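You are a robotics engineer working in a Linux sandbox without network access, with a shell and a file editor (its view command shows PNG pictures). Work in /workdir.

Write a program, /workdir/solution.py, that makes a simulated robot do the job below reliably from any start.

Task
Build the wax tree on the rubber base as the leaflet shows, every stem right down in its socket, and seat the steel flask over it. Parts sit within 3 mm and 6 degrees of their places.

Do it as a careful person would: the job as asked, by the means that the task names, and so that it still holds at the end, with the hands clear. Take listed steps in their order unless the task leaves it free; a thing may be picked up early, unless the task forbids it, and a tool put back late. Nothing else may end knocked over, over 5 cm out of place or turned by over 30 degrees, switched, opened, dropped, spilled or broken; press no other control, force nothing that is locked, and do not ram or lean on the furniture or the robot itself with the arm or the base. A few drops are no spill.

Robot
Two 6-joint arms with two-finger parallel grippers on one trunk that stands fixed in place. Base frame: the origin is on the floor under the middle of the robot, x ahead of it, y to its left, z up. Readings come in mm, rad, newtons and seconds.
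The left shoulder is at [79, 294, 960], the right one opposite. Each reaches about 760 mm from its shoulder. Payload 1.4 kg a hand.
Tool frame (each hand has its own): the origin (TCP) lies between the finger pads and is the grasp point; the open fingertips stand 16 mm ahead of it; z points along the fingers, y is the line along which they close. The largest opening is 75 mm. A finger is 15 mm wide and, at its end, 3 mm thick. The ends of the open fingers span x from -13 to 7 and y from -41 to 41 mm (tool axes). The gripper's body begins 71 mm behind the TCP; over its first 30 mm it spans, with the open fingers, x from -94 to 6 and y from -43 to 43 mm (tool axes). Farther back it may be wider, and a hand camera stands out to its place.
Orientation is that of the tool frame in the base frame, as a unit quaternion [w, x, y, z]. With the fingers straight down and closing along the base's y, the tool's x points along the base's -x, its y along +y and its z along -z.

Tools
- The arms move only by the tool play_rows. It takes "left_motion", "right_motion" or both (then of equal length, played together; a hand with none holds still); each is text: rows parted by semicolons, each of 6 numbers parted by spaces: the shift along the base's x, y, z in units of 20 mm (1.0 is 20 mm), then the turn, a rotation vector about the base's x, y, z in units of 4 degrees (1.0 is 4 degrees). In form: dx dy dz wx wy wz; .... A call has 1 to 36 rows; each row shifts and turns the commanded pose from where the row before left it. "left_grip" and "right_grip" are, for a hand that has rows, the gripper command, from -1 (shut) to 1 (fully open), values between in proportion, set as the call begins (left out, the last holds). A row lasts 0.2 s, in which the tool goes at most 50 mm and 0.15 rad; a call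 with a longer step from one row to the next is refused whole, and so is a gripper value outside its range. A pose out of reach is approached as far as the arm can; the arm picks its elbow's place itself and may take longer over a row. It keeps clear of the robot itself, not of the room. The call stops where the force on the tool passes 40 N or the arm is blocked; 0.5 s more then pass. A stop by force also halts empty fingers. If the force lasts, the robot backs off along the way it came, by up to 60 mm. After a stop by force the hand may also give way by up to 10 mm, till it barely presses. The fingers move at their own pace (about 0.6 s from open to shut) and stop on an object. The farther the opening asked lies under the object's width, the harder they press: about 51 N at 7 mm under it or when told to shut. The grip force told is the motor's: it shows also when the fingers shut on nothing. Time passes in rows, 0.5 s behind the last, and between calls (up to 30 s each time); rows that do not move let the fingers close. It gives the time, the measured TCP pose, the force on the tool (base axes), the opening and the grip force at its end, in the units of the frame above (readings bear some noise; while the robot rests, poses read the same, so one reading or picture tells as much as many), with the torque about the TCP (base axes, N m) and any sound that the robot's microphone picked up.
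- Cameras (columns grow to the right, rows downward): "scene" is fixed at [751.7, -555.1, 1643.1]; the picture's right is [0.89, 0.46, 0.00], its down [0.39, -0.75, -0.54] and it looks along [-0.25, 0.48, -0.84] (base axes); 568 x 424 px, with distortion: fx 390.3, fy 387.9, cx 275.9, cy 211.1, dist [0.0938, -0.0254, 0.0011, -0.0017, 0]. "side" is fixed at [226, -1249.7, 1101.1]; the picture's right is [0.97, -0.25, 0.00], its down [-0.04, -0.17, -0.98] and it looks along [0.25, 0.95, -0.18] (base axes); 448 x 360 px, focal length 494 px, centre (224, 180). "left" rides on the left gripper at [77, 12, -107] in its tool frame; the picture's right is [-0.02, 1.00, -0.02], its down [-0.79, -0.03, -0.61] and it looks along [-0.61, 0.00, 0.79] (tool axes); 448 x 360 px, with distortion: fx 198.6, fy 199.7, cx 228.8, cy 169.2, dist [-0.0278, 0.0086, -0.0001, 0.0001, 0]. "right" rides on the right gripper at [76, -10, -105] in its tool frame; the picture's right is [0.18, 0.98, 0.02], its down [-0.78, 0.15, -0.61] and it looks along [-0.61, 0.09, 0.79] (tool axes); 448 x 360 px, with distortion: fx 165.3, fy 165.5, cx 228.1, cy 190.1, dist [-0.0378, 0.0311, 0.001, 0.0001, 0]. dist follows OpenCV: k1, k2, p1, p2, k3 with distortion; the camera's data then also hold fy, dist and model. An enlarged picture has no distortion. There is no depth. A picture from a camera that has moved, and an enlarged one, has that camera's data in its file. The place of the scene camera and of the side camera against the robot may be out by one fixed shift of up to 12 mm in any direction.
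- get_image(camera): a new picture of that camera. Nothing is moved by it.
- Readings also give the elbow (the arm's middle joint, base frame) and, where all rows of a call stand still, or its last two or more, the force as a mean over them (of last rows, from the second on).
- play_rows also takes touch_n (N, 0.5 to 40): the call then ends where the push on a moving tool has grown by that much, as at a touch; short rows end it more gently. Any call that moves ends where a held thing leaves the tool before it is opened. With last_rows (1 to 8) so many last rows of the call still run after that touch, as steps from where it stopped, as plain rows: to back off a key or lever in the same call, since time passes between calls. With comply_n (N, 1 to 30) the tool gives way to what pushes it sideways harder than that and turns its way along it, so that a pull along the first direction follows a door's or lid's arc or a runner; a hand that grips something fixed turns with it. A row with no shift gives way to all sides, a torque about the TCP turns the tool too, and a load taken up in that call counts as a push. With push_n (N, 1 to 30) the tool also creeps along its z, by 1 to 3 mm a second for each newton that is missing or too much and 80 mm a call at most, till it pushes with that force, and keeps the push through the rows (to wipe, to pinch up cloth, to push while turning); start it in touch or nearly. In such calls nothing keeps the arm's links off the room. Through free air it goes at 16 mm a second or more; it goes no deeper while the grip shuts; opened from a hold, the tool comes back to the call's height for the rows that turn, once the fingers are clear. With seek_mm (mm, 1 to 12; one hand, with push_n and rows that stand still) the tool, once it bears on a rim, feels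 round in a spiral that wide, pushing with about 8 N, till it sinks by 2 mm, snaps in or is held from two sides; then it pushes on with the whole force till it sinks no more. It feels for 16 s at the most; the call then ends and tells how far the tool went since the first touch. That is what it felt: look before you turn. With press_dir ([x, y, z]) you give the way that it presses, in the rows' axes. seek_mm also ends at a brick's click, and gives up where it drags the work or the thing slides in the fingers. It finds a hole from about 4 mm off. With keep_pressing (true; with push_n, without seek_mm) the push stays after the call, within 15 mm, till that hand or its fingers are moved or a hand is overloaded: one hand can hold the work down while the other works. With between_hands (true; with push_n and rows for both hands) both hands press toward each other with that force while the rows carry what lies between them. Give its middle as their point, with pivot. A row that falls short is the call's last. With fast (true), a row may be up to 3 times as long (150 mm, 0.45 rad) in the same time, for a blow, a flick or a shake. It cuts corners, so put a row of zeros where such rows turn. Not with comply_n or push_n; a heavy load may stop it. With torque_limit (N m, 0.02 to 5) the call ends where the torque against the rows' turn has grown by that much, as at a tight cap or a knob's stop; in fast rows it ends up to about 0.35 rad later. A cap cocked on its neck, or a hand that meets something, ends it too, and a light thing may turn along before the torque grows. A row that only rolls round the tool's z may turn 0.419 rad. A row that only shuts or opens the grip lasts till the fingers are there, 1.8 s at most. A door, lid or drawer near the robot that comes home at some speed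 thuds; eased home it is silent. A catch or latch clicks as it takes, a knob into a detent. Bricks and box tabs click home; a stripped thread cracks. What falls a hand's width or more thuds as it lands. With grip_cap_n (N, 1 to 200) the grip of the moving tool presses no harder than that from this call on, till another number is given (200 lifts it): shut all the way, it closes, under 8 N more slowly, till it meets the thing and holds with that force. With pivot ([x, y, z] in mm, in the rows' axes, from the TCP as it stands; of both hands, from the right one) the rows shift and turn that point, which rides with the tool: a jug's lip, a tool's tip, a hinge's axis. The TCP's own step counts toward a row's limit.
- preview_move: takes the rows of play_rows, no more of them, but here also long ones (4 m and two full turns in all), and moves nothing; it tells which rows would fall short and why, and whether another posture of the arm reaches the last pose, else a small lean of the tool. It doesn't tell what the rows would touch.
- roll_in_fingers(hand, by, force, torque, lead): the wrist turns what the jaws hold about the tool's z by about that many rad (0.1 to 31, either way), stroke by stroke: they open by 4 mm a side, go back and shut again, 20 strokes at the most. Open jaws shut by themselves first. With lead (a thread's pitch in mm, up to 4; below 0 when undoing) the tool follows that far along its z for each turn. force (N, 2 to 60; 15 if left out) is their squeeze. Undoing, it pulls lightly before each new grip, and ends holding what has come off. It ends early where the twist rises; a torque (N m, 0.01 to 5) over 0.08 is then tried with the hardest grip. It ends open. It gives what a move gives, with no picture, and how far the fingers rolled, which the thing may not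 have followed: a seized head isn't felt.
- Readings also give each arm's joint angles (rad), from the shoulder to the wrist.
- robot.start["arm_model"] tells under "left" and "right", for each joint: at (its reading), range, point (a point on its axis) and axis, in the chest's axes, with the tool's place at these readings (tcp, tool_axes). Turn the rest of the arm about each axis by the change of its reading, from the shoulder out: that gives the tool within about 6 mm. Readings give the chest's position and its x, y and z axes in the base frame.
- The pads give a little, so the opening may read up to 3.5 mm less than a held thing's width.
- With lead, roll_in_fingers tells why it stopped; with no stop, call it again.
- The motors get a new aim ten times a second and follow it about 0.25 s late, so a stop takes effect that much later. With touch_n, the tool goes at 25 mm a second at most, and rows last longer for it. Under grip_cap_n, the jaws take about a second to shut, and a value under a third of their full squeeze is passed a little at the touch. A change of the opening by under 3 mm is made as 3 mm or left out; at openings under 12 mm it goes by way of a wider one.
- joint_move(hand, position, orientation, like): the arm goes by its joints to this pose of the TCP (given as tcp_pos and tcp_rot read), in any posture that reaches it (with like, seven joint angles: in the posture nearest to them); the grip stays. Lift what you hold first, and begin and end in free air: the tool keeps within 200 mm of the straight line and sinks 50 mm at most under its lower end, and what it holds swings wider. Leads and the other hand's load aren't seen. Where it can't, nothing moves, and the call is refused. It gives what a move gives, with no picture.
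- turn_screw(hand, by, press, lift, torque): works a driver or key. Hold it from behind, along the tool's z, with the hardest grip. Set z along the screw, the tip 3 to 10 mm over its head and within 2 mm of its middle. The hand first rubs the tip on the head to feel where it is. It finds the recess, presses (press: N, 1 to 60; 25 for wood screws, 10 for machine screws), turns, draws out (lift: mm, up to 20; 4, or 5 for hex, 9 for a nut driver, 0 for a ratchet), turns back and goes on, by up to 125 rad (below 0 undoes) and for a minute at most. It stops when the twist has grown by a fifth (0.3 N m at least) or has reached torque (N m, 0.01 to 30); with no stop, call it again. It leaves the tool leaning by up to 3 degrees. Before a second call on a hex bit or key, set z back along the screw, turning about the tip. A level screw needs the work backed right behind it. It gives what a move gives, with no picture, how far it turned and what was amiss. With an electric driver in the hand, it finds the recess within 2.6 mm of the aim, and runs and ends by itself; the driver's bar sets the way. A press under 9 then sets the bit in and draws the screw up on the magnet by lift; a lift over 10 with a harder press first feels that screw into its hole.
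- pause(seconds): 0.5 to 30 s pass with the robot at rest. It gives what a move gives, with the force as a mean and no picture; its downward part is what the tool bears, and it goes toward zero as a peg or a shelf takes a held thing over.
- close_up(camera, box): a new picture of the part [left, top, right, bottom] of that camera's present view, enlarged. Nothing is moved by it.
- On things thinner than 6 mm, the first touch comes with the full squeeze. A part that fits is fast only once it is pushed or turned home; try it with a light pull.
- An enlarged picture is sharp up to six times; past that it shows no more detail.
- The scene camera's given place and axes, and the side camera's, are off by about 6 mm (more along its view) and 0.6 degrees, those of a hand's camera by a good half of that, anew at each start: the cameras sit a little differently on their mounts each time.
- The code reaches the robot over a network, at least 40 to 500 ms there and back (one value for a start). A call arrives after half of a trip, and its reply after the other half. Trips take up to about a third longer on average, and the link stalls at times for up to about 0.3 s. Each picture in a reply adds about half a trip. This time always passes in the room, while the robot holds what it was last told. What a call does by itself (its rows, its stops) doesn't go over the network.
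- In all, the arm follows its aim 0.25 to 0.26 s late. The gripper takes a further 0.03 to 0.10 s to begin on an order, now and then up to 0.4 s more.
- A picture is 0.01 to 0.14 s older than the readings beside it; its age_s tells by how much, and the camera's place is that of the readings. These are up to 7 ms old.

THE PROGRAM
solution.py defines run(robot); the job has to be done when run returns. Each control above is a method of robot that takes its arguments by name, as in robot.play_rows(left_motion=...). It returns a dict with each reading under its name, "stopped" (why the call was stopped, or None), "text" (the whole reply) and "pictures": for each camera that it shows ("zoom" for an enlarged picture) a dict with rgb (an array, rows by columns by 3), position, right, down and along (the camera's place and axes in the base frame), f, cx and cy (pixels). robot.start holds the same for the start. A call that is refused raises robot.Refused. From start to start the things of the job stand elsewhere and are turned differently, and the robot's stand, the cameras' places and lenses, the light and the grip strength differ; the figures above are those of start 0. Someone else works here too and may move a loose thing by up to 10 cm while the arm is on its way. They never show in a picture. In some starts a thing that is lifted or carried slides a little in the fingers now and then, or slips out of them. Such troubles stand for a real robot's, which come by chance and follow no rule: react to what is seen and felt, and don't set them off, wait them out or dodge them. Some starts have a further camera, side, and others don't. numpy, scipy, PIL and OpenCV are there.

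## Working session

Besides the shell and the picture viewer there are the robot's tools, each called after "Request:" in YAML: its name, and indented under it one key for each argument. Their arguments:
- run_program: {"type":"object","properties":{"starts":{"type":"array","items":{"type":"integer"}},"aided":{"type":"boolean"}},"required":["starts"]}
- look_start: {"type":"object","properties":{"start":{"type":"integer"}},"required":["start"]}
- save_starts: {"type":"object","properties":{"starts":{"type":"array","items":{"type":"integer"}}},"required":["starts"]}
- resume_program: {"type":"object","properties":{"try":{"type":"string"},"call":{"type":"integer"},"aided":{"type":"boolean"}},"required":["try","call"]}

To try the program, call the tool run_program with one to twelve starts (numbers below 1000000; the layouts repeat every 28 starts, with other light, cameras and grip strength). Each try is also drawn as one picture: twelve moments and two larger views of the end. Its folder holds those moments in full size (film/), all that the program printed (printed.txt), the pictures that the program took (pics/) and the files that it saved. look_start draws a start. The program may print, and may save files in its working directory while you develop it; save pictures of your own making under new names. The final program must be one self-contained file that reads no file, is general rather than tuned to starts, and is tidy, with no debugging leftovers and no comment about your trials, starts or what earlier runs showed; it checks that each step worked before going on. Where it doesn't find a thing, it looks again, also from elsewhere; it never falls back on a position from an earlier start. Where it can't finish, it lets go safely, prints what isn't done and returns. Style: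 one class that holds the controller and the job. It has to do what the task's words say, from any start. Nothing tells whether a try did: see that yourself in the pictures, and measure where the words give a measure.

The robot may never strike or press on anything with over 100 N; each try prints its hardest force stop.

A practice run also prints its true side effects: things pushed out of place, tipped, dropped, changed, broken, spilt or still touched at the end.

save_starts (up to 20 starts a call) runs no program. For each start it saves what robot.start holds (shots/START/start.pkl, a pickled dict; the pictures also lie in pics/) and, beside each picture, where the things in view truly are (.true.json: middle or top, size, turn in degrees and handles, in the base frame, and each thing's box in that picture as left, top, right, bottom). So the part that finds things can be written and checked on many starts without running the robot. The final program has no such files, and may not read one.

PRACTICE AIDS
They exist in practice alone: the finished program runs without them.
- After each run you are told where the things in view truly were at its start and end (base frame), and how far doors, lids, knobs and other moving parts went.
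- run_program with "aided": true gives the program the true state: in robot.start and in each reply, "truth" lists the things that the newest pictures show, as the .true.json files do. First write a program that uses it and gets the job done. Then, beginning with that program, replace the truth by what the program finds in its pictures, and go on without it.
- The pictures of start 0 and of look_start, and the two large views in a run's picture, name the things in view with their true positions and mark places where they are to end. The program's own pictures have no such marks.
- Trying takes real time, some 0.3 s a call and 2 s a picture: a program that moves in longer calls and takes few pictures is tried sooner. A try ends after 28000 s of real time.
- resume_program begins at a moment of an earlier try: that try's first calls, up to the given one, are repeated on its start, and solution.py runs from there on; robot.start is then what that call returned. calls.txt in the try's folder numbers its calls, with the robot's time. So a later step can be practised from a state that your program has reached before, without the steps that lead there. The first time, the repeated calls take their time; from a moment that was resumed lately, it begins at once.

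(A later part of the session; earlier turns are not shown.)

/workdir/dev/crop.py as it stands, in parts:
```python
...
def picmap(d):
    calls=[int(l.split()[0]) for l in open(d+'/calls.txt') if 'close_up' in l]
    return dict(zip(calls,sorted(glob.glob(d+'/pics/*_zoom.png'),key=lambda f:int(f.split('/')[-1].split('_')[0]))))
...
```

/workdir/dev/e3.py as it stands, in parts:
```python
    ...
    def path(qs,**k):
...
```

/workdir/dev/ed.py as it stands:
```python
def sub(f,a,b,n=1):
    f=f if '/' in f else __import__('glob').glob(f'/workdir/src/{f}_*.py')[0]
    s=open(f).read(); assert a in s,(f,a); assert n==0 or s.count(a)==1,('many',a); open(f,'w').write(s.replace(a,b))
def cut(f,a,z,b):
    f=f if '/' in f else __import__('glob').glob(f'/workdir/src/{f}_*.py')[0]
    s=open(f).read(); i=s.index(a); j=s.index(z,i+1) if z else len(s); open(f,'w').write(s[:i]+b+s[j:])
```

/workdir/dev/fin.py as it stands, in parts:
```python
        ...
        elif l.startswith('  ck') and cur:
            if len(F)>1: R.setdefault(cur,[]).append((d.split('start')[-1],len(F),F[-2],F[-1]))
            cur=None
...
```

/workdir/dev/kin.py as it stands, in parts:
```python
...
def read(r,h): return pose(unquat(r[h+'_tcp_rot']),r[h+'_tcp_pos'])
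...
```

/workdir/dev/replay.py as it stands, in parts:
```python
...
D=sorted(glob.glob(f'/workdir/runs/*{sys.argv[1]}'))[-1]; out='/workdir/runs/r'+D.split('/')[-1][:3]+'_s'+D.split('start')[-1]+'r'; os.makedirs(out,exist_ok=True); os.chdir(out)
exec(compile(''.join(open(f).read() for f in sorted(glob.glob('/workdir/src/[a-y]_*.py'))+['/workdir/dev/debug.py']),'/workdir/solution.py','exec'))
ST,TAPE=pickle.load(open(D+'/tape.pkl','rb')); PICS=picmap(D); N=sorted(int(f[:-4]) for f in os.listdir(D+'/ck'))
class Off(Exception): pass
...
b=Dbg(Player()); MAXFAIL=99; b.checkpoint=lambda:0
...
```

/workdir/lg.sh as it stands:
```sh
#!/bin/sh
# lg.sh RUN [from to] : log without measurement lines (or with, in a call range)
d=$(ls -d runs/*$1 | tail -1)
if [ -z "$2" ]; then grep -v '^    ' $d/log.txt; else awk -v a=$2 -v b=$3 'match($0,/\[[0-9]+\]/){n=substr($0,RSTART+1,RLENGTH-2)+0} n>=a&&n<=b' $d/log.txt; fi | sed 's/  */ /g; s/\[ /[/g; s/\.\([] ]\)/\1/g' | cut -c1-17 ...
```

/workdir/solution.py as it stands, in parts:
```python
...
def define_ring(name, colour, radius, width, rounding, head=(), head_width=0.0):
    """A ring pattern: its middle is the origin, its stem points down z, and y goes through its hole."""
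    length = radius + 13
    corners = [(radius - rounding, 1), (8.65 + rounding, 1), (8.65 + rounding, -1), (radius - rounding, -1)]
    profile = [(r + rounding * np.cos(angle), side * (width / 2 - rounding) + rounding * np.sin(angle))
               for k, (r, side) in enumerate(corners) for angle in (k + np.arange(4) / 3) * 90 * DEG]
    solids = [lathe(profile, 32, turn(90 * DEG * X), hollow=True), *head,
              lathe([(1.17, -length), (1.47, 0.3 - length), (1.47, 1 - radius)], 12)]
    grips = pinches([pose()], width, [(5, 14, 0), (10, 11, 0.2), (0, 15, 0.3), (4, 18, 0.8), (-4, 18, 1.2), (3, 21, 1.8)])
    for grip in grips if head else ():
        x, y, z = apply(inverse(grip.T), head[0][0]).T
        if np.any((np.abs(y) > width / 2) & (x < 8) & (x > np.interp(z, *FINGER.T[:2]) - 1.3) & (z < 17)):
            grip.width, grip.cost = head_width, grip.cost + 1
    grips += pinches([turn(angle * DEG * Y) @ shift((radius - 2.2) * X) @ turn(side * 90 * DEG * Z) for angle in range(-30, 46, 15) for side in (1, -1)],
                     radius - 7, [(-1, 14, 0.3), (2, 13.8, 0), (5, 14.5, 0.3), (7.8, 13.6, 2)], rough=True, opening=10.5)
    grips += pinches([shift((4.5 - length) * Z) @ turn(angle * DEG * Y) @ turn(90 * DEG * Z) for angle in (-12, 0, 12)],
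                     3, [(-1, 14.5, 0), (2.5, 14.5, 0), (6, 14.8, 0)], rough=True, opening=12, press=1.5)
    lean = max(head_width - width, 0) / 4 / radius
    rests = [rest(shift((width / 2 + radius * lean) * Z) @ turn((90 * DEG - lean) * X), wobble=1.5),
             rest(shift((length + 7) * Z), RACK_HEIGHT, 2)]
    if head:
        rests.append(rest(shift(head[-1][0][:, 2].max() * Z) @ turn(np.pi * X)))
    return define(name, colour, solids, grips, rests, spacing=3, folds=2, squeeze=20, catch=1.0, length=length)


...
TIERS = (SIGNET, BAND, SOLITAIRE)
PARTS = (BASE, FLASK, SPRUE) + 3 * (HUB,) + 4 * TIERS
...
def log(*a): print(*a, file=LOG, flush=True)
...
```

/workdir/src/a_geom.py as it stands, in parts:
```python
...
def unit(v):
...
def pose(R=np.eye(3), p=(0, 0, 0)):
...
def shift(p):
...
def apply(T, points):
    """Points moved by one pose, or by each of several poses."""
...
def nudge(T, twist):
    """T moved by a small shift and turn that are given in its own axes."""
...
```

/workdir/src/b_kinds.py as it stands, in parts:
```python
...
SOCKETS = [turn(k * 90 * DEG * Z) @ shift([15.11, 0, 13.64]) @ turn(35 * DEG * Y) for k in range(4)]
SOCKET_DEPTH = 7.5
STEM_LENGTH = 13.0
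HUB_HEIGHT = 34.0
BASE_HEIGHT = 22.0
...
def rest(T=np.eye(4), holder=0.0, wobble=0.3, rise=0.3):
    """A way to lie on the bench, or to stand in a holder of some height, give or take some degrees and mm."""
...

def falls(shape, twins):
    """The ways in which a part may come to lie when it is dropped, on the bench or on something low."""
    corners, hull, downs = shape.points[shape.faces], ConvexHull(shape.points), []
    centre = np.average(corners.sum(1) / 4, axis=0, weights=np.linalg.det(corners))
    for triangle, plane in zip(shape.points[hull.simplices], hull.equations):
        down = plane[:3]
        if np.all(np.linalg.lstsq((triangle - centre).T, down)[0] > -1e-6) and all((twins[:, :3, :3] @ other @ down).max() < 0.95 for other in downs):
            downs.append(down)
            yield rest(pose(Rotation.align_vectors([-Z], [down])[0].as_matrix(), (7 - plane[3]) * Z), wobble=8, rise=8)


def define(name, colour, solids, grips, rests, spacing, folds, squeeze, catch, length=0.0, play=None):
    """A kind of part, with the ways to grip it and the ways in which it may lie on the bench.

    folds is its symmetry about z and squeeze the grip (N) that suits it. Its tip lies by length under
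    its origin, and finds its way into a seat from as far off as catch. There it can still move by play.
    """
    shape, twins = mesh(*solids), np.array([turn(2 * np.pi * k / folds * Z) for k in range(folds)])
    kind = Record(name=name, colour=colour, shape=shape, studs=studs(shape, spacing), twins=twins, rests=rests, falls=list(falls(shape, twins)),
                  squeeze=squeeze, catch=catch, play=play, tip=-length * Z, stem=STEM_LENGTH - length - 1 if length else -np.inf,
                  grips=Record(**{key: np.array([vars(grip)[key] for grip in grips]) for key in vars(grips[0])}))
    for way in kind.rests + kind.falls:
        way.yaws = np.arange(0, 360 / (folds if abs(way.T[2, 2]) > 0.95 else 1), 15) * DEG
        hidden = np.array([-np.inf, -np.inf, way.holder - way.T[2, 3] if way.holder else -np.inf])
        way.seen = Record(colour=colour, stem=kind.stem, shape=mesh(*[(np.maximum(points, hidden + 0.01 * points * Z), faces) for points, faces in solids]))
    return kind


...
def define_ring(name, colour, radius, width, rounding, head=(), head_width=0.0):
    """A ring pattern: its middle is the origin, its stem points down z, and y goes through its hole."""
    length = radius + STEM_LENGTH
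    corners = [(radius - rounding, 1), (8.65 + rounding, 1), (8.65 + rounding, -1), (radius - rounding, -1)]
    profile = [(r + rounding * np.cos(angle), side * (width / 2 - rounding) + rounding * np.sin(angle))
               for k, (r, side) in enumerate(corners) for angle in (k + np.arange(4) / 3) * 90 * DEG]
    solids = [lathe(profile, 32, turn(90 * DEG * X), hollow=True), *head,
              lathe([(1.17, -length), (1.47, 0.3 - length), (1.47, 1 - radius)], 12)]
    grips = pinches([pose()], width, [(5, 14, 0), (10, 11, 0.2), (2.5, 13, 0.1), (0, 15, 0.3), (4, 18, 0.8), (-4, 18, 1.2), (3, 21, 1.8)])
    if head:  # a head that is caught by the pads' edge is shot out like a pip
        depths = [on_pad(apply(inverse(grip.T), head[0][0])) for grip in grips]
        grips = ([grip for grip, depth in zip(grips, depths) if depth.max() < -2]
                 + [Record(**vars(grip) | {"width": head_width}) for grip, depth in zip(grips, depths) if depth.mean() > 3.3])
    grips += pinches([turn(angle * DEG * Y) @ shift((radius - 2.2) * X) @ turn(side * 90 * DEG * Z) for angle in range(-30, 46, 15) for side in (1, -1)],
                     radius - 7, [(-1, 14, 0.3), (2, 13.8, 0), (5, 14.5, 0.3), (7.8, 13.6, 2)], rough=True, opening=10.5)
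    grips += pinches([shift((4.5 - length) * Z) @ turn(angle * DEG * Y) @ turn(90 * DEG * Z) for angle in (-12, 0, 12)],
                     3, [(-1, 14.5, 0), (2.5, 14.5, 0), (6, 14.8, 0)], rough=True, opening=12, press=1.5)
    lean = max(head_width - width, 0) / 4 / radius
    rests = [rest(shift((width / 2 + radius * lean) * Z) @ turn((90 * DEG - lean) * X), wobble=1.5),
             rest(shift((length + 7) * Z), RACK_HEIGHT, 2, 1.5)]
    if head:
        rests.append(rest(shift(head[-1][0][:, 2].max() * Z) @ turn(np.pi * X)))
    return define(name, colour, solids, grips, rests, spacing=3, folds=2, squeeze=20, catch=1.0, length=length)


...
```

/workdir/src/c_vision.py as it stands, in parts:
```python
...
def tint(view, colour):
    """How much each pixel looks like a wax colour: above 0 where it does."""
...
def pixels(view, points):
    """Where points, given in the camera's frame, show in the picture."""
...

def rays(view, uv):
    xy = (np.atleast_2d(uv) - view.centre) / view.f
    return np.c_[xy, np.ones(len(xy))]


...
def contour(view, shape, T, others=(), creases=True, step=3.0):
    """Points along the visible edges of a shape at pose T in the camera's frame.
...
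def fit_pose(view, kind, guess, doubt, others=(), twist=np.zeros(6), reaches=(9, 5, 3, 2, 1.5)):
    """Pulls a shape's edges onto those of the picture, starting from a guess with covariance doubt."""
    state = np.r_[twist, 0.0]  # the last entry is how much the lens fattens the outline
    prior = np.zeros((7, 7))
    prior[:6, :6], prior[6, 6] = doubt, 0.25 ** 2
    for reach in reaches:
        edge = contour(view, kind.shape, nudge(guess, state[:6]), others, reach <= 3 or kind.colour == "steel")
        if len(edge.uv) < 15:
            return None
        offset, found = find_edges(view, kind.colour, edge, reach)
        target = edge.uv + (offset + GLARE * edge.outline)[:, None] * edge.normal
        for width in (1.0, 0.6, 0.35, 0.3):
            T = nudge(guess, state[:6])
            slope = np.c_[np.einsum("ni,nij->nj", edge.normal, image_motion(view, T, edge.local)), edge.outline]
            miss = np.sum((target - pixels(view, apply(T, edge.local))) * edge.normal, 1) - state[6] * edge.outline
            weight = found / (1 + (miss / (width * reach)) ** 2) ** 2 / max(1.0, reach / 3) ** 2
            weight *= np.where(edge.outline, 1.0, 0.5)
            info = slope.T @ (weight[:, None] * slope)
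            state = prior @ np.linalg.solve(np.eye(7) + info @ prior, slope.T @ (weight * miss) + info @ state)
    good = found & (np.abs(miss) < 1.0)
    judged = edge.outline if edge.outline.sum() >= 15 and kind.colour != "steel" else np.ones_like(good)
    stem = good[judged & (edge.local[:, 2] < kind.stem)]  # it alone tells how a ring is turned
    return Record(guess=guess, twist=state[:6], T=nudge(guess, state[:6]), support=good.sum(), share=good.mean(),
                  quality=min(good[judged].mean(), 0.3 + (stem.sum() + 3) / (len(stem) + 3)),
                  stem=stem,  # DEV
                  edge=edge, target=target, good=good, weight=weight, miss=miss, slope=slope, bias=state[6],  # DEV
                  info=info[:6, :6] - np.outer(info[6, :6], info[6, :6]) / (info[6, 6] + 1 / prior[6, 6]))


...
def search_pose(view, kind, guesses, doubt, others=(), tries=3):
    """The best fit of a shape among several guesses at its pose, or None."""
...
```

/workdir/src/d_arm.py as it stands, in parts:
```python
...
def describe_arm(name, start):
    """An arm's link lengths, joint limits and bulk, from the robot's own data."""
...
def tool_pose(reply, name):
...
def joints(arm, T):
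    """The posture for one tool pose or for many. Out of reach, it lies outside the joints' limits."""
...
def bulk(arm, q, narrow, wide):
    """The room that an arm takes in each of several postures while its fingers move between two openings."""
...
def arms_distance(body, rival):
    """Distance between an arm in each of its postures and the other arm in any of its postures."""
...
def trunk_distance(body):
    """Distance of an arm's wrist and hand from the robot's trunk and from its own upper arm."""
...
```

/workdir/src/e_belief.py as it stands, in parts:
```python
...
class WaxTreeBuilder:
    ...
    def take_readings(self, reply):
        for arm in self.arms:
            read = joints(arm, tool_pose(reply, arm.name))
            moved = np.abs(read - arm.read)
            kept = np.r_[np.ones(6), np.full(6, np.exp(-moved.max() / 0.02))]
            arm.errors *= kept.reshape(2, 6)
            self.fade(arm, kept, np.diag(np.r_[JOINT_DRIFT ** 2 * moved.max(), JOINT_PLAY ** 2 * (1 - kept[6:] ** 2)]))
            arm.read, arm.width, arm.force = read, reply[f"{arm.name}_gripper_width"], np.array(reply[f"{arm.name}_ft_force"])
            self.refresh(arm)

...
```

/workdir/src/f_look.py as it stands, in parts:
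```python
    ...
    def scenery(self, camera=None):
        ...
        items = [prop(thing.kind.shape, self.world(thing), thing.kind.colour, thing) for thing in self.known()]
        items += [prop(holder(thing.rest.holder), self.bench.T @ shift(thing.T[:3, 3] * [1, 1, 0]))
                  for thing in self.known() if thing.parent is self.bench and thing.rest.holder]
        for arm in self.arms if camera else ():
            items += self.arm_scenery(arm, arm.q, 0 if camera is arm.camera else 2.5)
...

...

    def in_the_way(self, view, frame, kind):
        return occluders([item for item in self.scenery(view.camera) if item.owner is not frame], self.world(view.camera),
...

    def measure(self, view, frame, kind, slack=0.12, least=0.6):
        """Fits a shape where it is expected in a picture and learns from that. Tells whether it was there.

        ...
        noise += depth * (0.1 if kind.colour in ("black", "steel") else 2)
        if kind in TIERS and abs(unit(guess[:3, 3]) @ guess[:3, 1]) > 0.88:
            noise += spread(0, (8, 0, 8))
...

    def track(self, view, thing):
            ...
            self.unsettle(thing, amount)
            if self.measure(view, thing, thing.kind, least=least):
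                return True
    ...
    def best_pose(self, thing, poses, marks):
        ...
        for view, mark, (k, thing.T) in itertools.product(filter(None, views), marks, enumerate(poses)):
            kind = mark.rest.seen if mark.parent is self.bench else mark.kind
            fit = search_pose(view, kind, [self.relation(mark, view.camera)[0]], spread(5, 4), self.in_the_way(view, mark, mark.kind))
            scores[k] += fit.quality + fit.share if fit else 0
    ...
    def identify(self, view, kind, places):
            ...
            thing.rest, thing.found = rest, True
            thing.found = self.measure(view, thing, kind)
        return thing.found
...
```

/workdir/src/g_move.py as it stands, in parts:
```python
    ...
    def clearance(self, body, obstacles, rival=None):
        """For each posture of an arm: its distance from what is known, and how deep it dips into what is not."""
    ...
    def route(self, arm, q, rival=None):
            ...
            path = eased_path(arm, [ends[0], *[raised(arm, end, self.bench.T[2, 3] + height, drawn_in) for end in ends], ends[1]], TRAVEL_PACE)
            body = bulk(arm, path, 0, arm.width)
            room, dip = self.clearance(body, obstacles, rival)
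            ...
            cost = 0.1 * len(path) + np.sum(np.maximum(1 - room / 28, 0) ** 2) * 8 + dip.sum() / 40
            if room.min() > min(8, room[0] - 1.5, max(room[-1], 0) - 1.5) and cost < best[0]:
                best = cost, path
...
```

```bash
cd /workdir && cat > /tmp/e.py <<'E'
exec(open('/workdir/dev/ed.py').read())
cut('b','def falls(','def define(name','''def falls(shape, twins):
    """The ways in which a part may come to lie when it is dropped, on the bench or on something low."""
    corners, downs = shape.points[shape.faces], []
    points = shape.points - np.average(corners.sum(1) / 4, axis=0, weights=np.linalg.det(corners))
    for down in ConvexHull(points).equations[:, :3]:
        tipped = unit(down + 0.35 * unit(np.cross(down, shape.normals[::3] + 0.01)))
        if (points @ tipped.T).max(0).min() > (points @ down).max() - 0.02 and all((twins[:, :3, :3] @ other @ down).max() < 0.95 for other in downs):
            downs.append(down)
            yield rest(pose(Rotation.align_vectors([-Z], [down])[0].as_matrix(), (7 + (shape.points @ down).max()) * Z), wobble=8, rise=8)


''')
E
python3 /tmp/e.py && export OMP_NUM_THREADS=1 OPENBLAS_NUM_THREADS=1 && python3 - <<'E'
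import time; t=time.time()
exec(open('/workdir/dev/lib.py').read())
print(time.time()-t)
for K in set(PARTS): print(K.name,[(-r.T[2,:3]).round(2).tolist() for r in K.falls])
E
(python3 dev/replay.py 029_start10 all; python3 dev/replay.py 029_start14 all) & (python3 dev/replay.py 029_start6 all; python3 dev/replay.py 029_start8 all; python3 dev/replay.py 029_start13 all) ; wait; python3 dev/fin.py r029; grep TROUBLE runs/r029*/log.txt | grep -v 'off tape' | cut -c6-100
```

```text
1.0279293060302734
flask [[0.98, -0.2, 0.0], [-0.0, -0.0, -1.0], [0.0, -0.0, 1.0]]
signet ring [[-0.05, -0.99, -0.12], [-0.92, 0.0, 0.39], [0.0, -0.0, 1.0]]
sprue [[-0.0, -1.0, -0.0]]
hub [[0.7, 0.7, 0.12], [0.0, -0.0, 1.0], [-0.0, -0.91, 0.41], [-0.0, -0.0, -1.0]]
wide band [[0.04, -0.98, -0.18], [0.98, -0.0, -0.2]]
solitaire [[0.06, 1.0, -0.06], [0.0, -0.0, 1.0]]
base [[-0.0, -0.0, 1.0], [-0.0, -0.0, -1.0]]
/workdir/runs/r029_s6r
/workdir/runs/r029_s10r
/workdir/runs/r029_s8r
/workdir/runs/r029_s13r
sprue 5 fits/insert 7.0
   /workdir/runs/r029_s8r@172:-0.6>-1.2/0.6/1.0 /workdir/runs/r029_s13r@189:-1.4>0.3/0.2/0.5 /workdir/runs/r029_s14r@184:-0.2>0.5/0.1/0.6 /workdir/runs/r029_s6r@170:0.1>0.6/0.1/-0.2 /workdir/runs/r029_s10r@169:0.2>0.8/0.5/1.5
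hub 4 fits/insert 9.5
   /workdir/runs/r029_s14r@546:-0.1>-0.2/0.4/-0.1 /workdir/runs/r029_s10r@220:0.3>0.1/0.1/-0.7 /workdir/runs/r029_s13r@624:1.2>0.3/1.0/0.1 /workdir/runs/r029_s14r@228:0.3>0.3/0.6/0.1
signet 16 fits/insert 7.9
   /workdir/runs/r029_s6r@415:0.3>-0.5/5.8/0.3 /workdir/runs/r029_s10r@287:0.1>-0.0/5.7/0.6 /workdir/runs/r029_s13r@515:-0.2>-0.0/5.2/-1.4 /workdir/runs/r029_s10r@638:-0.0>0.1/5.7/-1.7 /workdir/runs/r029_s13r@369:-0.4>0.1/5.2/-0.2 /workdir/runs/r029_s14r@498:0.2>0.1/5.7/-0.5 /workdir/runs/r029_s6r@289:0.2>0.1/5.4/-0.3 /workdir/runs/r029_s6r@354:0.2>0.2/5.5/-0.2 /workdir/runs/r029_s8r@358:-0.0>0.2/6.4/1.2 /workdir/runs/r029_s8r@534:-0.2>0.2/5.9/0.4 /workdir/runs/r029_s13r@433:0.3>0.3/5.4/0.1 /workdir/runs/r029_s14r@302:0.1>0.3/5.4/0.1 /workdir/runs/r029_s6r@511:0.2>0.3/5.4/-0.0 /workdir/runs/r029_s8r@428:-0.0>0.3/5.3/0.2 /workdir/runs/r029_s14r@362:-0.1>0.4/5.6/-1.3 /workdir/runs/r029_s8r@621:0.4>0.5/5.1/0.1
wide 7 fits/insert 7.0
   /workdir/runs/r029_s13r@658:0.1>-0.0/5.8/1.7 /workdir/runs/r029_s10r@1091:0.2>0.2/6.4/-0.2 /workdir/runs/r029_s13r@704:0.2>0.2/5.6/0.7 /workdir/runs/r029_s8r@825:0.5>0.5/6.3/-0.3 /workdir/runs/r029_s10r@771:1.1>0.6/5.2/-1.6 /workdir/runs/r029_s8r@731:0.4>0.7/5.9/1.2 /workdir/runs/r029_s10r@819:1.3>0.8/6.2/-0.2
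r029_s10r/log.txt:TROUBLE [386] the right arm does not reach that far
r029_s10r/log.txt:TROUBLE [648] the right hand does not get round the hub
r029_s10r/log.txt:TROUBLE [727] the wide band is not where it was
r029_s10r/log.txt:TROUBLE [737] the left arm was stopped: row 11 (row 11: joint 4 at its end (1
r029_s10r/log.txt:TROUBLE [916] the wide band is not where it was
r029_s10r/log.txt:TROUBLE [940] the hub is not where it was
r029_s10r/log.txt:TROUBLE [968] the wide band lies otherwise than it seemed
r029_s10r/log.txt:TROUBLE [1009] the wide band lies otherwise than it seemed
r029_s10r/log.txt:TROUBLE [1185] the left arm was stopped: row 9 (row 9: joint 4 at its end (1 
r029_s10r/log.txt:TROUBLE [1191] the left arm was stopped: row 2 (row 2: joint 4 at its end (1 
r029_s10r/log.txt:TROUBLE [1197] the left arm was stopped: row 2 (row 2: joint 4 at its end (1 
r029_s10r/log.txt:TROUBLE [1203] the left arm was stopped: row 2 (row 2: joint 4 at its end (1 
r029_s13r/log.txt:TROUBLE [109] the base is not where it was
r029_s13r/log.txt:TROUBLE [148] no clear way for the right arm
r029_s13r/log.txt:TROUBLE [538] no clear way for the left arm
r029_s13r/log.txt:TROUBLE [1369] a sprue was missing
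r029_s14r/log.txt:TROUBLE [326] no clear way for the right arm
r029_s14r/log.txt:TROUBLE [382] no clear way for the left arm
r029_s14r/log.txt:TROUBLE [580] the wide band is not where it was
r029_s6r/log.txt:TROUBLE [882] the sprue is not where it was
r029_s6r/log.txt:TROUBLE [933] the hub is not where it was
r029_s6r/log.txt:TROUBLE [971] the hub is not where it was
r029_s6r/log.txt:TROUBLE [1022] the hub is not where it was
r029_s6r/log.txt:TROUBLE [1064] the hub is not where it was
r029_s6r/log.txt:TROUBLE [1108] a hub was missing
r029_s6r/log.txt:TROUBLE [1191] the solitaire is not where it was
r029_s6r/log.txt:TROUBLE [1226] the hub is not where it was
r029_s6r/log.txt:TROUBLE [1248] the solitaire is not where it was
r029_s6r/log.txt:TROUBLE [1394] the solitaire lies otherwise than it seemed
r029_s8r/log.txt:TROUBLE [134] no clear way for the right arm
r029_s8r/log.txt:TROUBLE [270] the left arm was stopped: stopped in row 34 (left hand): the hel
r029_s8r/log.txt:TROUBLE [552] a signet ring was missing
r029_s8r/log.txt:TROUBLE [682] the wide band is not where it was
r029_s8r/log.txt:TROUBLE [692] the left arm was stopped: stopped in row 9 (left hand): the held
r029_s8r/log.txt:TROUBLE [850] a wide band was missing
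r029_s8r/log.txt:TROUBLE [858] the wide band is not where it was
r029_s8r/log.txt:TROUBLE [866] a wide band was missing
r029_s8r/log.txt:TROUBLE [900] the wide band is not where it wasTraceback (most recent call last):
  File "/workdir/dev/replay.py", line 24, in <module>
    b.next_step()
    ~~~~~~~~~~~^^
  File "/workdir/solution.py", line 1916, in next_step
    for k, v in vars(g).items(): vars(f).setdefault(k, v)
        ^^^^^^^^^^^^^^^^^^^^^
  File "/workdir/solution.py", line 1890, in deliver
  File "/workdir/solution.py", line 1584, in insert
    def grip_costs(self, arm, tools, widths, cost, lift, opening, obstacles):
        ^^^^^^^^^^^^^^^^^^^^^^^^^^^^^^^^^^^^^^^^^^^^^^^^^^^^^^^^^^^^^^^^^^^^^
  File "/workdir/solution.py", line 1407, in arrive
    if np.all(np.abs(miss) < tolerance * (1 + 0.12 * attempt + (push > 6))):
    ^^^^^^^^^^^^^^^^^^^^^^^^^
  File "/workdir/solution.py", line 1393, in travel
    miss = difference(shift(height * Z) @ self.world(thing) @ grip.T @ shift(10 * Z), arm.T @ shift(10 * Z))
    ^^^^^^^^^^^^^^^^^^
  File "/workdir/solution.py", line 1336, in follow
    arm.trim = -arm.errors[0]
  File "/workdir/solution.py", line 1313, in play
  File "/workdir/solution.py", line 1320, in start_afresh
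    sees[sees] = (first_hits(own, seen[sees].reshape(-1, 3)).reshape(-1, 6) == 0).all(1)
        ^^^^^^^^^^^^^^^^^^^^^^^^^^^^^^^^^^^^^^^^^^^^^^^^^^^^^^^^^^^^^^^^^^^^^^^^^^^^^^^^
    sight = eye[:, :3, 3] - focus
    ^^^^^^^^^^^^^^^^^^^^^^^^^^^^^
  File "/workdir/solution.py", line 885, in take_readings
    return T, self.sensitivity(frame) - adjoint(inverse(T)) @ self.sensitivity(to)
                           ^^^^^^^^^^^^^^^^^^^^^^^^^^
  File "/workdir/solution.py", line 621, in tool_pose
    frames = inverse(frames[6]) @ frames[:6]
                                           ^
TypeError: string indices must be integers, not 'str'
```

```bash
cd /workdir && sed -i "s#'/workdir/solution.py','exec'#'src','exec'#" dev/replay.py && sed -i "s#d.split('start')\[-1\]#re.split('start|_s',d)[-1].replace('tart','')#" dev/fin.py && python3 - <<'E'
import re,glob
print([ (f.split('_')[1][:3],m[1],m[2][:3],m[3],m[4]+'/'+m[5]) for f in glob.glob('runs/r029*/log.txt') for m in re.finditer(r'\[(\d+)\] \w+ ([a-z ]+) q(\S+) n\d+ s(\d+)/(\d+)',open(f).read()) if 0.3+(int(m[4])+3)/(int(m[5])+3)<.7])
E
python3 dev/film.py r029_s10r 4 0.8 726-727 915-916; cp v/a.png v/b.png;  python3 dev/film.py r029_s14r 4 0.8 579-580 811-812; python3 -c "
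import cv2,numpy as np; a=cv2.imread('v/a.png');b=cv2.imread('v/b.png'); cv2.imwrite('v/a.png',np.vstack([b,a]))"
```

```text
[('s6r', '1191', 'sol', '0.31', '14/40'), ('s14', '250', 'sig', '0.44', '0/18'), ('s14', '297', 'sig', '0.60', '11/43'), ('s14', '301', 'sig', '0.63', '2/12'), ('s14', '556', 'wid', '0.60', '0/7'), ('s14', '579', 'wid', '0.46', '0/16'), ('s14', '580', 'wid', '0.58', '11/45'), ('s8r', '364', 'sig', '0.42', '0/23'), ('s8r', '367', 'sig', '0.47', '1/21'), ('s8r', '600', 'sig', '0.68', '3/13'), ('s8r', '603', 'sig', '0.53', '0/10'), ('s8r', '606', 'sig', '0.63', '0/6'), ('s8r', '893', 'wid', '0.60', '0/7'), ('s8r', '894', 'wid', '0.38', '0/36'), ('s8r', '896', 'wid', '0.62', '5/19'), ('s8r', '897', 'wid', '0.42', '4/53'), ('s8r', '899', 'wid', '0.58', '2/15'), ('s8r', '900', 'wid', '0.41', '3/53'), ('s8r', '945', 'wid', '0.35', '0/60'), ('s10', '248', 'sig', '0.63', '1/9'), ('s10', '347', 'sig', '0.62', '3/16'), ('s10', '726', 'wid', '0.55', '0/9'), ('s10', '727', 'wid', '0.50', '7/27'), ('s10', '749', 'wid', '0.63', '3/15'), ('s10', '755', 'wid', '0.65', '3/14'), ('s10', '765', 'wid', '0.46', '0/16'), ('s10', '771', 'wid', '0.66', '15/45'), ('s10', '814', 'wid', '0.51', '16/54'), ('s10', '819', 'wid', '0.61', '16/57'), ('s10', '824', 'wid', '0.66', '1/8'), ('s10', '831', 'wid', '0.44', '10/33'), ('s10', '850', 'wid', '0.56', '4/23'), ('s10', '915', 'wid', '0.41', '0/17'), ('s10', '925', 'wid', '0.65', '0/5'), ('s10', '968', 'wid', '0.43', '0/18'), ('s10', '994', 'wid', '0.63', '16/55'), ('s10', '1004', 'wid', '0.45', '0/17'), ('s10', '1116', 'wid', '0.63', '7/27'), ('s13', '324', 'sig', '0.60', '0/7'), ('s13', '753', 'wid', '0.55', '0/9'), ('s13', '762', 'wid', '0.64', '0/5')]
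/workdir/runs/r029_s10r 4Traceback (most recent call last):
  File "/workdir/dev/film.py", line 4, in <module>
    d=sorted(glob.glob(f'/workdir/runs/*{sys.argv[1]}'))[-1]; F=pickle.load(open(d+'/film.pkl','rb')); cols=int(sys.argv[2]); k=float(sys.argv[3]); sel=[]
                                                                            ~~~~^^^^^^^^^^^^^^^^^^^^
FileNotFoundError: [Errno 2] No such file or directory: '/workdir/runs/r029_s14r/film.pkl'
```

View /workdir/v/a.png

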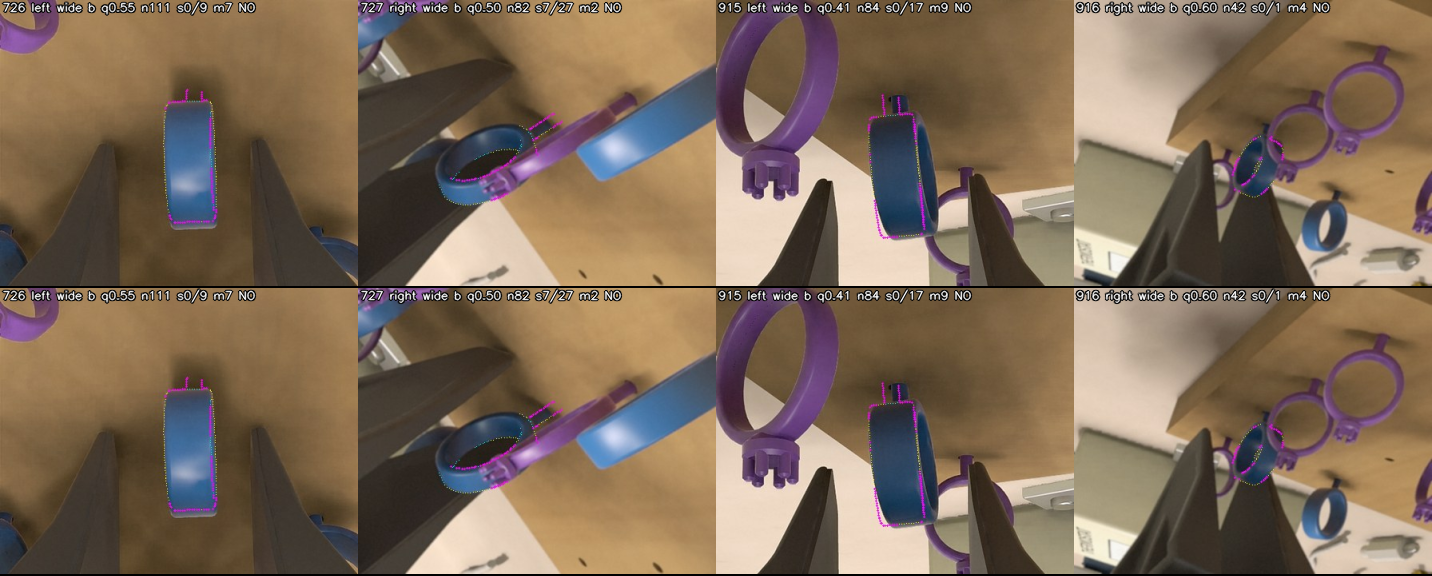

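```bash
cd /workdir && cat > /tmp/e.py <<'E'
exec(open('/workdir/dev/ed.py').read())
sub('b','for down in ConvexHull(points).equations[:, :3]:','for down in sorted(ConvexHull(points).equations[:, :3], key=lambda down: (points @ down).max()):')
sub('b','stem=STEM_LENGTH - length - 1 if length else -np.inf','stem=6.5 - length if length else -np.inf')
sub('b','SOCKET_DEPTH = 7.5\nSTEM_LENGTH = 13.0\n','SOCKET_DEPTH = 7.5\n')
sub('b','length = radius + STEM_LENGTH','length = radius + 13')
sub('c','''    stem = good[judged & (edge.local[:, 2] < kind.stem)]  # it alone tells how a ring is turned
''','''    tip = judged & (edge.local[:, 2] < kind.stem)  # the stem alone tells how a ring is turned
    stem = found[tip] | shows_colour(view, kind.colour, apply(T, edge.local[tip] * Z)) if tip.any() else found[tip]
''')
sub('c','''def rays(view, uv):''','''def shows_colour(view, colour, points):
    column, row = np.clip(np.rint(pixels(view, points)), 0, view.size - 1).astype(int).T
    return tint(view, colour)[row, column] > -0.05


def rays(view, uv):''')
sub('f','if self.measure(view, thing, thing.kind, least=least):','if self.measure(view, thing, self.looks(thing), least=least):')
sub('f','''            kind = mark.rest.seen if mark.parent is self.bench else mark.kind
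            fit = search_pose(view, kind, [''','''            fit = search_pose(view, self.looks(mark), [''')
sub('f','thing.found = self.measure(view, thing, kind)','thing.found = self.measure(view, thing, rest.seen)')
sub('f','''    def in_the_way(''','''    def looks(self, thing):
        """As much of a part as shows where it is now."""
        return thing.rest.seen if thing.parent is self.bench else thing.kind

    def in_the_way(''')
sub('f','''self.bench.T @ shift(thing.T[:3, 3] * [1, 1, 0]))
''','''self.bench.T @ shift(thing.T[:3, 3] * [1, 1, 0]), "wood", thing)
''')
sub('f','if kind in TIERS and abs(','if kind.stem > -np.inf and abs(')
sub('g','''            if room.min() > min(8''','''            if room[-1] < -1.5 and not height + drawn_in: log("  END", room[-1].round(1), self.clearance(body, [])[0][-1].round(1), self.clearance(body, obstacles)[0][-1].round(1), rival and arms_distance(body, rival)[-1].round(1))  # DEV
            if room.min() > min(8''')
E
python3 /tmp/e.py; sed -i 's/^            s.n+=1$/            s.n+=1\n            if isinstance(r,str): raise Off/' dev/replay.py; export OMP_NUM_THREADS=1 OPENBLAS_NUM_THREADS=1; (python3 dev/replay.py 029_start10 all; python3 dev/replay.py 029_start13 148,538) & (python3 dev/replay.py 029_start14 all; python3 dev/replay.py 029_start8 134,364,600,682,893) ; wait; rm -r runs/r029_s6r; grep -B1 END runs/r029*/log.txt | cut -c6-120; grep TROUBLE runs/r029*/log.txt | grep -v -E 'off tape|stopped' | cut -c6-100;  python3 - <<'E'
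import re,glob
print([ (f.split('_')[1][:3],m[1],m[2][:3],m[3],m[4]+'/'+m[5]) for f in glob.glob('runs/r029*/log.txt') for m in re.finditer(r'\[(\d+)\] \w+ ([a-z ]+) q(\S+) n\d+ s(\d+)/(\d+)',open(f).read()) if 0.3+(int(m[4])+3)/(int(m[5])+3)<.7])
E
./lg.sh r029_s10r 905 916; ./lg.sh r029_s10r 936 940; grep -A3 -B3 refused runs/029_start14/log.txt | cut -c1-250
```

```text
/workdir/runs/r029_s8r
/workdir/runs/r029_s10r
/workdir/runs/r029_s13r
r029_s10r/log.txt-    [1146] identify right wide band [404. 382. 741.] 0.16 False
r029_s10r/log.txt:  END -41.5 82.2 82.2 -41.5

r029_s13r/log.txt-PICK sprue [ 503. -246.  809.] right 9.9 [-0.3  0.  -0.9 21.9 -0.  68.8] pitch 70
r029_s13r/log.txt:  END -4.9 71.9 -4.9 None

r029_s13r/log.txt-PASS 4.3 48 [ 432.    0. 1013.] 10.8 [-0.2  0.  -1.   5.   0.  14. ]
r029_s13r/log.txt:  END -3.1 171.5 171.5 51.8

r029_s14r/log.txt-PASS 9.3 51 [ 459. -123. 1021.] 10.8 [-0.  0. -1. -4.  0. 18.]
r029_s14r/log.txt:  END -4.0 179.7 179.7 -4.0

r029_s8r/log.txt-PICK sprue [ 431. -323.  810.] right 9.9 [-0.  0. -1. -2.  0. 73.] pitch 90
r029_s8r/log.txt:  END -5.0 75.9 -5.0 None
r029_s10r/log.txt:TROUBLE [386] the right arm does not reach that far
r029_s10r/log.txt:TROUBLE [648] the right hand does not get round the hub
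r029_s10r/log.txt:TROUBLE [916] the wide band is not where it was
r029_s10r/log.txt:TROUBLE [940] the hub is not where it was
r029_s10r/log.txt:TROUBLE [968] the wide band lies otherwise than it seemed
r029_s10r/log.txt:TROUBLE [1004] the wide band lies otherwise than it seemed
r029_s10r/log.txt:TROUBLE [1009] the wide band lies otherwise than it seemed
r029_s13r/log.txt:TROUBLE [148] no clear way for the right arm
r029_s13r/log.txt:TROUBLE [538] no clear way for the left arm
r029_s14r/log.txt:TROUBLE [326] no clear way for the right arm
r029_s14r/log.txt:TROUBLE [382] no clear way for the left arm
r029_s14r/log.txt:TROUBLE [580] the wide band is not where it was
r029_s8r/log.txt:TROUBLE [134] no clear way for the right arm
r029_s8r/log.txt:TROUBLE [682] the wide band is not where it was
[('s14', '250', 'sig', '0.44', '0/18'), ('s14', '297', 'sig', '0.40', '0/26'), ('s14', '445', 'sig', '0.51', '0/11'), ('s14', '455', 'sig', '0.60', '0/7'), ('s14', '579', 'wid', '0.49', '0/13'), ('s14', '580', 'wid', '0.40', '0/28'), ('s14', '607', 'wid', '0.09', '0/33'), ('s8r', '364', 'sig', '0.48', '0/14'), ('s8r', '367', 'sig', '0.55', '1/13'), ('s8r', '600', 'sig', '0.55', '0/9'), ('s8r', '603', 'sig', '0.60', '0/7'), ('s8r', '893', 'wid', '0.63', '2/12'), ('s8r', '894', 'wid', '0.42', '0/22'), ('s8r', '897', 'wid', '0.44', '2/33'), ('s8r', '899', 'wid', '0.63', '3/15'), ('s8r', '900', 'wid', '0.44', '2/33'), ('s8r', '903', 'wid', '0.41', '1/34'), ('s10', '590', 'sig', '0.66', '2/11'), ('s10', '762', 'wid', '0.65', '8/28'), ('s10', '765', 'wid', '0.46', '0/16'), ('s10', '766', 'wid', '0.60', '6/27'), ('s10', '771', 'wid', '0.46', '2/28'), ('s10', '811', 'wid', '0.50', '5/38'), ('s10', '814', 'wid', '0.39', '0/32'), ('s10', '850', 'wid', '0.57', '5/24'), ('s10', '991', 'wid', '0.48',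 '4/35'), ('s10', '994', 'wid', '0.38', '0/35'), ('s10', '1116', 'wid', '0.65', '5/20')]
 [906] left wide b q0.82 n127 s0/0 m5 [-7.2 3.9 2.5 1.7 0.5 -0.4]
 [907] right wide b q0.76 n85 s0/0 m1 [-0.7 -3.5 -4.6 -0.4 -0.2 -0.4]
 dock [907] 0 [3.5 -2 -33.5] [1 0 -1] F [0 -1 1]
 [909] left wide b q0.83 n118 s0/0 m9 [-6.7 3.1 3.6 0.2 0.6 -0.7]
 [910] right wide b q0.70 n69 s0/0 m1** [1.5 0.9 -0.6 -0.1 -0 0.4]
 dock [910] 0 [-2.2 -4.3 -0.7] [-0 -0 -0] F [-3 1 0]
 [912] left wide b q0.92 n177 s0/0 m5 [-6.7 1.1 2.5 -0.1 0.4 0.2]
 [913] right wide b q0.74 n72 s0/0 m0** [2.1 1.4 -0.8 0 -0 0.3]
 dock [913] 0 [-2.1 -2 -0.8] [0 -0 0] F [-2 0 0]
 [915] left wide b q0.40 n82 s0/0 m9 NO [-6.1 -0.2 2.1 -3.3 0.1 0.7]
 [916] right wide b q0.52 n42 s0/0 m4 NO [2.1 3.7 -0.9 -0.3 -0.1 7.1]
TROUBLE [916] the wide band is not where it was
 ck [916]
costs [7] [7 16]
PICK wide band [569 283 761] left 7.9 [-0.2 -0 -1 5 -0 14 ] pitch 80
 turn 3.6 1 3.63 0.86
 [936] left hub q0.78 n254 s0/0 m0 [-1.2 -0.3 0.5 -0.1 0.1 -0.1]
 [936] left wide b q0.83 n84 s21/21 m4 [-0.2 0.1 0.3 -0.2 0.2 0.2]
 [937] right hub q0.33 n99 s0/0 m11 NO [1.1 6.2 -1.8 -0.2 4.2 -0.2]
 [937] right wide b q0.88 n129 s33/33 m4* [1 -2 0.7 -2.2 1 4 ]
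 fit [937] [-5.4 18.6 8 ] [-5.4 2.2 10.1] F [-1 2 0] lag [-3.9 0.6 1.4]
 [939] left hub q0.11 n59 s0/0 m4 NO [0.4 2.1 -1.9 -2 -0.7 3.4]
 [939] left wide b q0.76 n93 s13/13 m1* [0.8 -0.1 2.1 0.5 -1.5 0.2]
 [940] right hub q0.20 n77 s0/0 m5 NO [2.4 6.1 -0.7 -0.4 2.5 1.5]
 [940] right wide b q0.87 n123 s32/32 m5* [1.2 -3.3 -0.7 -2.7 1.7 4.5]
TROUBLE [940] the hub is not where it was
  direct 1.8 passing inf
INSERT wide band left [-0.42 -0.39  0.82]
[603] !! ['left hand out of reach, approached as far as the arm can: row 35 (row 35: the arm would meet the other arm; short by 3.0 mm and 0.017 rad)', "left joints allow a turn about the tool's z of: [0.698, 0.0]"]
[604] refused joint_move it found no way there; nothing moved
TROUBLE [604] the left arm was stopped: row 35 (row 35: the arm would meet the other arm; short by 3.0 mm and 0.017 rad)
  ck [604]
  turn 1.51 0 1.51 1.42Traceback (most recent call last):
  File "/workdir/dev/replay.py", line 24, in <module>
    if b.troubled: b.recover()
                   ~~~~~~~~~^^
  File "src", line 1906, in recover
  File "src", line 1105, in find_in_hand
  File "src", line 1078, in look
  File "src", line 1011, in zoom_on
  File "src", line 2020, in photograph
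  File "src", line 998, in photograph
  File "/workdir/dev/replay.py", line 17, in call
    if name=='close_up': r={'pictures':{'zoom':r['pictures']['zoom']|{'rgb':cv2.imread(PICS[s.n])[...,::-1].copy()}}}
                                                                                       ~~~~^^^^^
KeyError: 608
```

```bash
cd /workdir && export OMP_NUM_THREADS=1 OPENBLAS_NUM_THREADS=1; cat > /tmp/e.py <<'E'
exec(open('/workdir/dev/ed.py').read())
sub('g','            body = bulk(arm, path, 0, arm.width)','            body = bulk(arm, path, arm.width, arm.width)')
sub('c','''        edge = contour(view, kind.shape, nudge(guess, state[:6]), others, reach <= 3 or kind.colour == "steel")
''','''        T = nudge(guess, state[:6])
        edge = contour(view, kind.shape, T, [(triangles * T[2, 3] / guess[2, 3], alike) for triangles, alike in others], reach <= 3 or kind.colour == "steel")
''')
s=open('/workdir/dev/crop.py').read().replace("calls=[int(l.split()[0]) for l in open(d+'/calls.txt') if 'close_up' in l]","import pickle; calls=[n+1 for n,t in enumerate(pickle.load(open(d+'/tape.pkl','rb'))[1]) if t[0]=='close_up']"); open('/workdir/dev/crop.py','w').write(s)
E
python3 /tmp/e.py; cat > dev/meet.py <<'E'
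exec(open('/workdir/dev/lib.py').read())
import glob
for d in sorted(glob.glob('/workdir/runs/0[2-9]*')):
    if not os.path.exists(d+'/log.txt') or 'would meet' not in open(d+'/log.txt').read(): continue
    st,T=pickle.load(open(d+'/tape.pkl','rb')); A=[describe_arm(n,st) for n in('left','right')]
    for n,(nm,k,r) in enumerate(T):
        w=[(x[:5],y[y.find('meet'):]) for x,y in r.items() if 'out of reach' in x and 'meet' in y] if isinstance(r,dict) else 0
        if w:
            B=[bulk(a,joints(a,tool_pose(r,a.name)),0,r[a.name+'_gripper_width']) for a in A]; D=np.linalg.norm(B[0].balls[0][:,None]-B[1].balls[0],axis=-1)-B[0].radii[:,None]-B[1].radii
            print(d[14:],n+1,w,arms_distance(*B).round(),arms_distance(*B[::-1]).round(),[trunk_distance(b).round() for b in B],'balls',np.unravel_index(D.argmin(),D.shape),D.min().round(),'tcp',np.linalg.norm(B[0].T[0,:3,3]-B[1].T[0,:3,3]).round())
E
python3 dev/meet.py | sed 's/np.int64//g; s/array//g'; python3 dev/replay.py 029_start14 250,297,580;  python3 dev/film.py r029_s14r 4 0.8 250 297 579-580
```

```text
029_start10 409 [('right', "meet the robot's body; short by 40.0 mm and 0.0 rad)")] [369.] [329.] [([183.]), ([-27.])] balls ((18), (16)) 378.0 tcp 501.0
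029_start14 603 [('left ', 'meet the other arm; short by 3.0 mm and 0.017 rad)')] [20.] [32.] [([73.]), ([179.])] balls ((16), (9)) 53.0 tcp 248.0
029_start6 1275 [('left ', 'meet the other arm; short by 17.0 mm and 0.035 rad)')] [11.] [10.] [([82.]), ([146.])] balls ((17), (13)) 75.0 tcp 235.0
029_start6 1343 [('left ', 'meet the other arm; short by 4.0 mm and 0.017 rad)')] [25.] [23.] [([87.]), ([146.])] balls ((17), (16)) 76.0 tcp 229.0
029_start6 1345 [('right', 'meet the other arm; short by 4.0 mm and 0.0 rad)')] [27.] [26.] [([87.]), ([148.])] balls ((17), (16)) 79.0 tcp 231.0
029_start6 1360 [('left ', 'meet the other arm; short by 5.0 mm and 0.017 rad)')] [28.] [28.] [([85.]), ([147.])] balls ((17), (16)) 83.0 tcp 233.0
/workdir/runs/r029_s14r
/workdir/runs/r029_s14r 4
```

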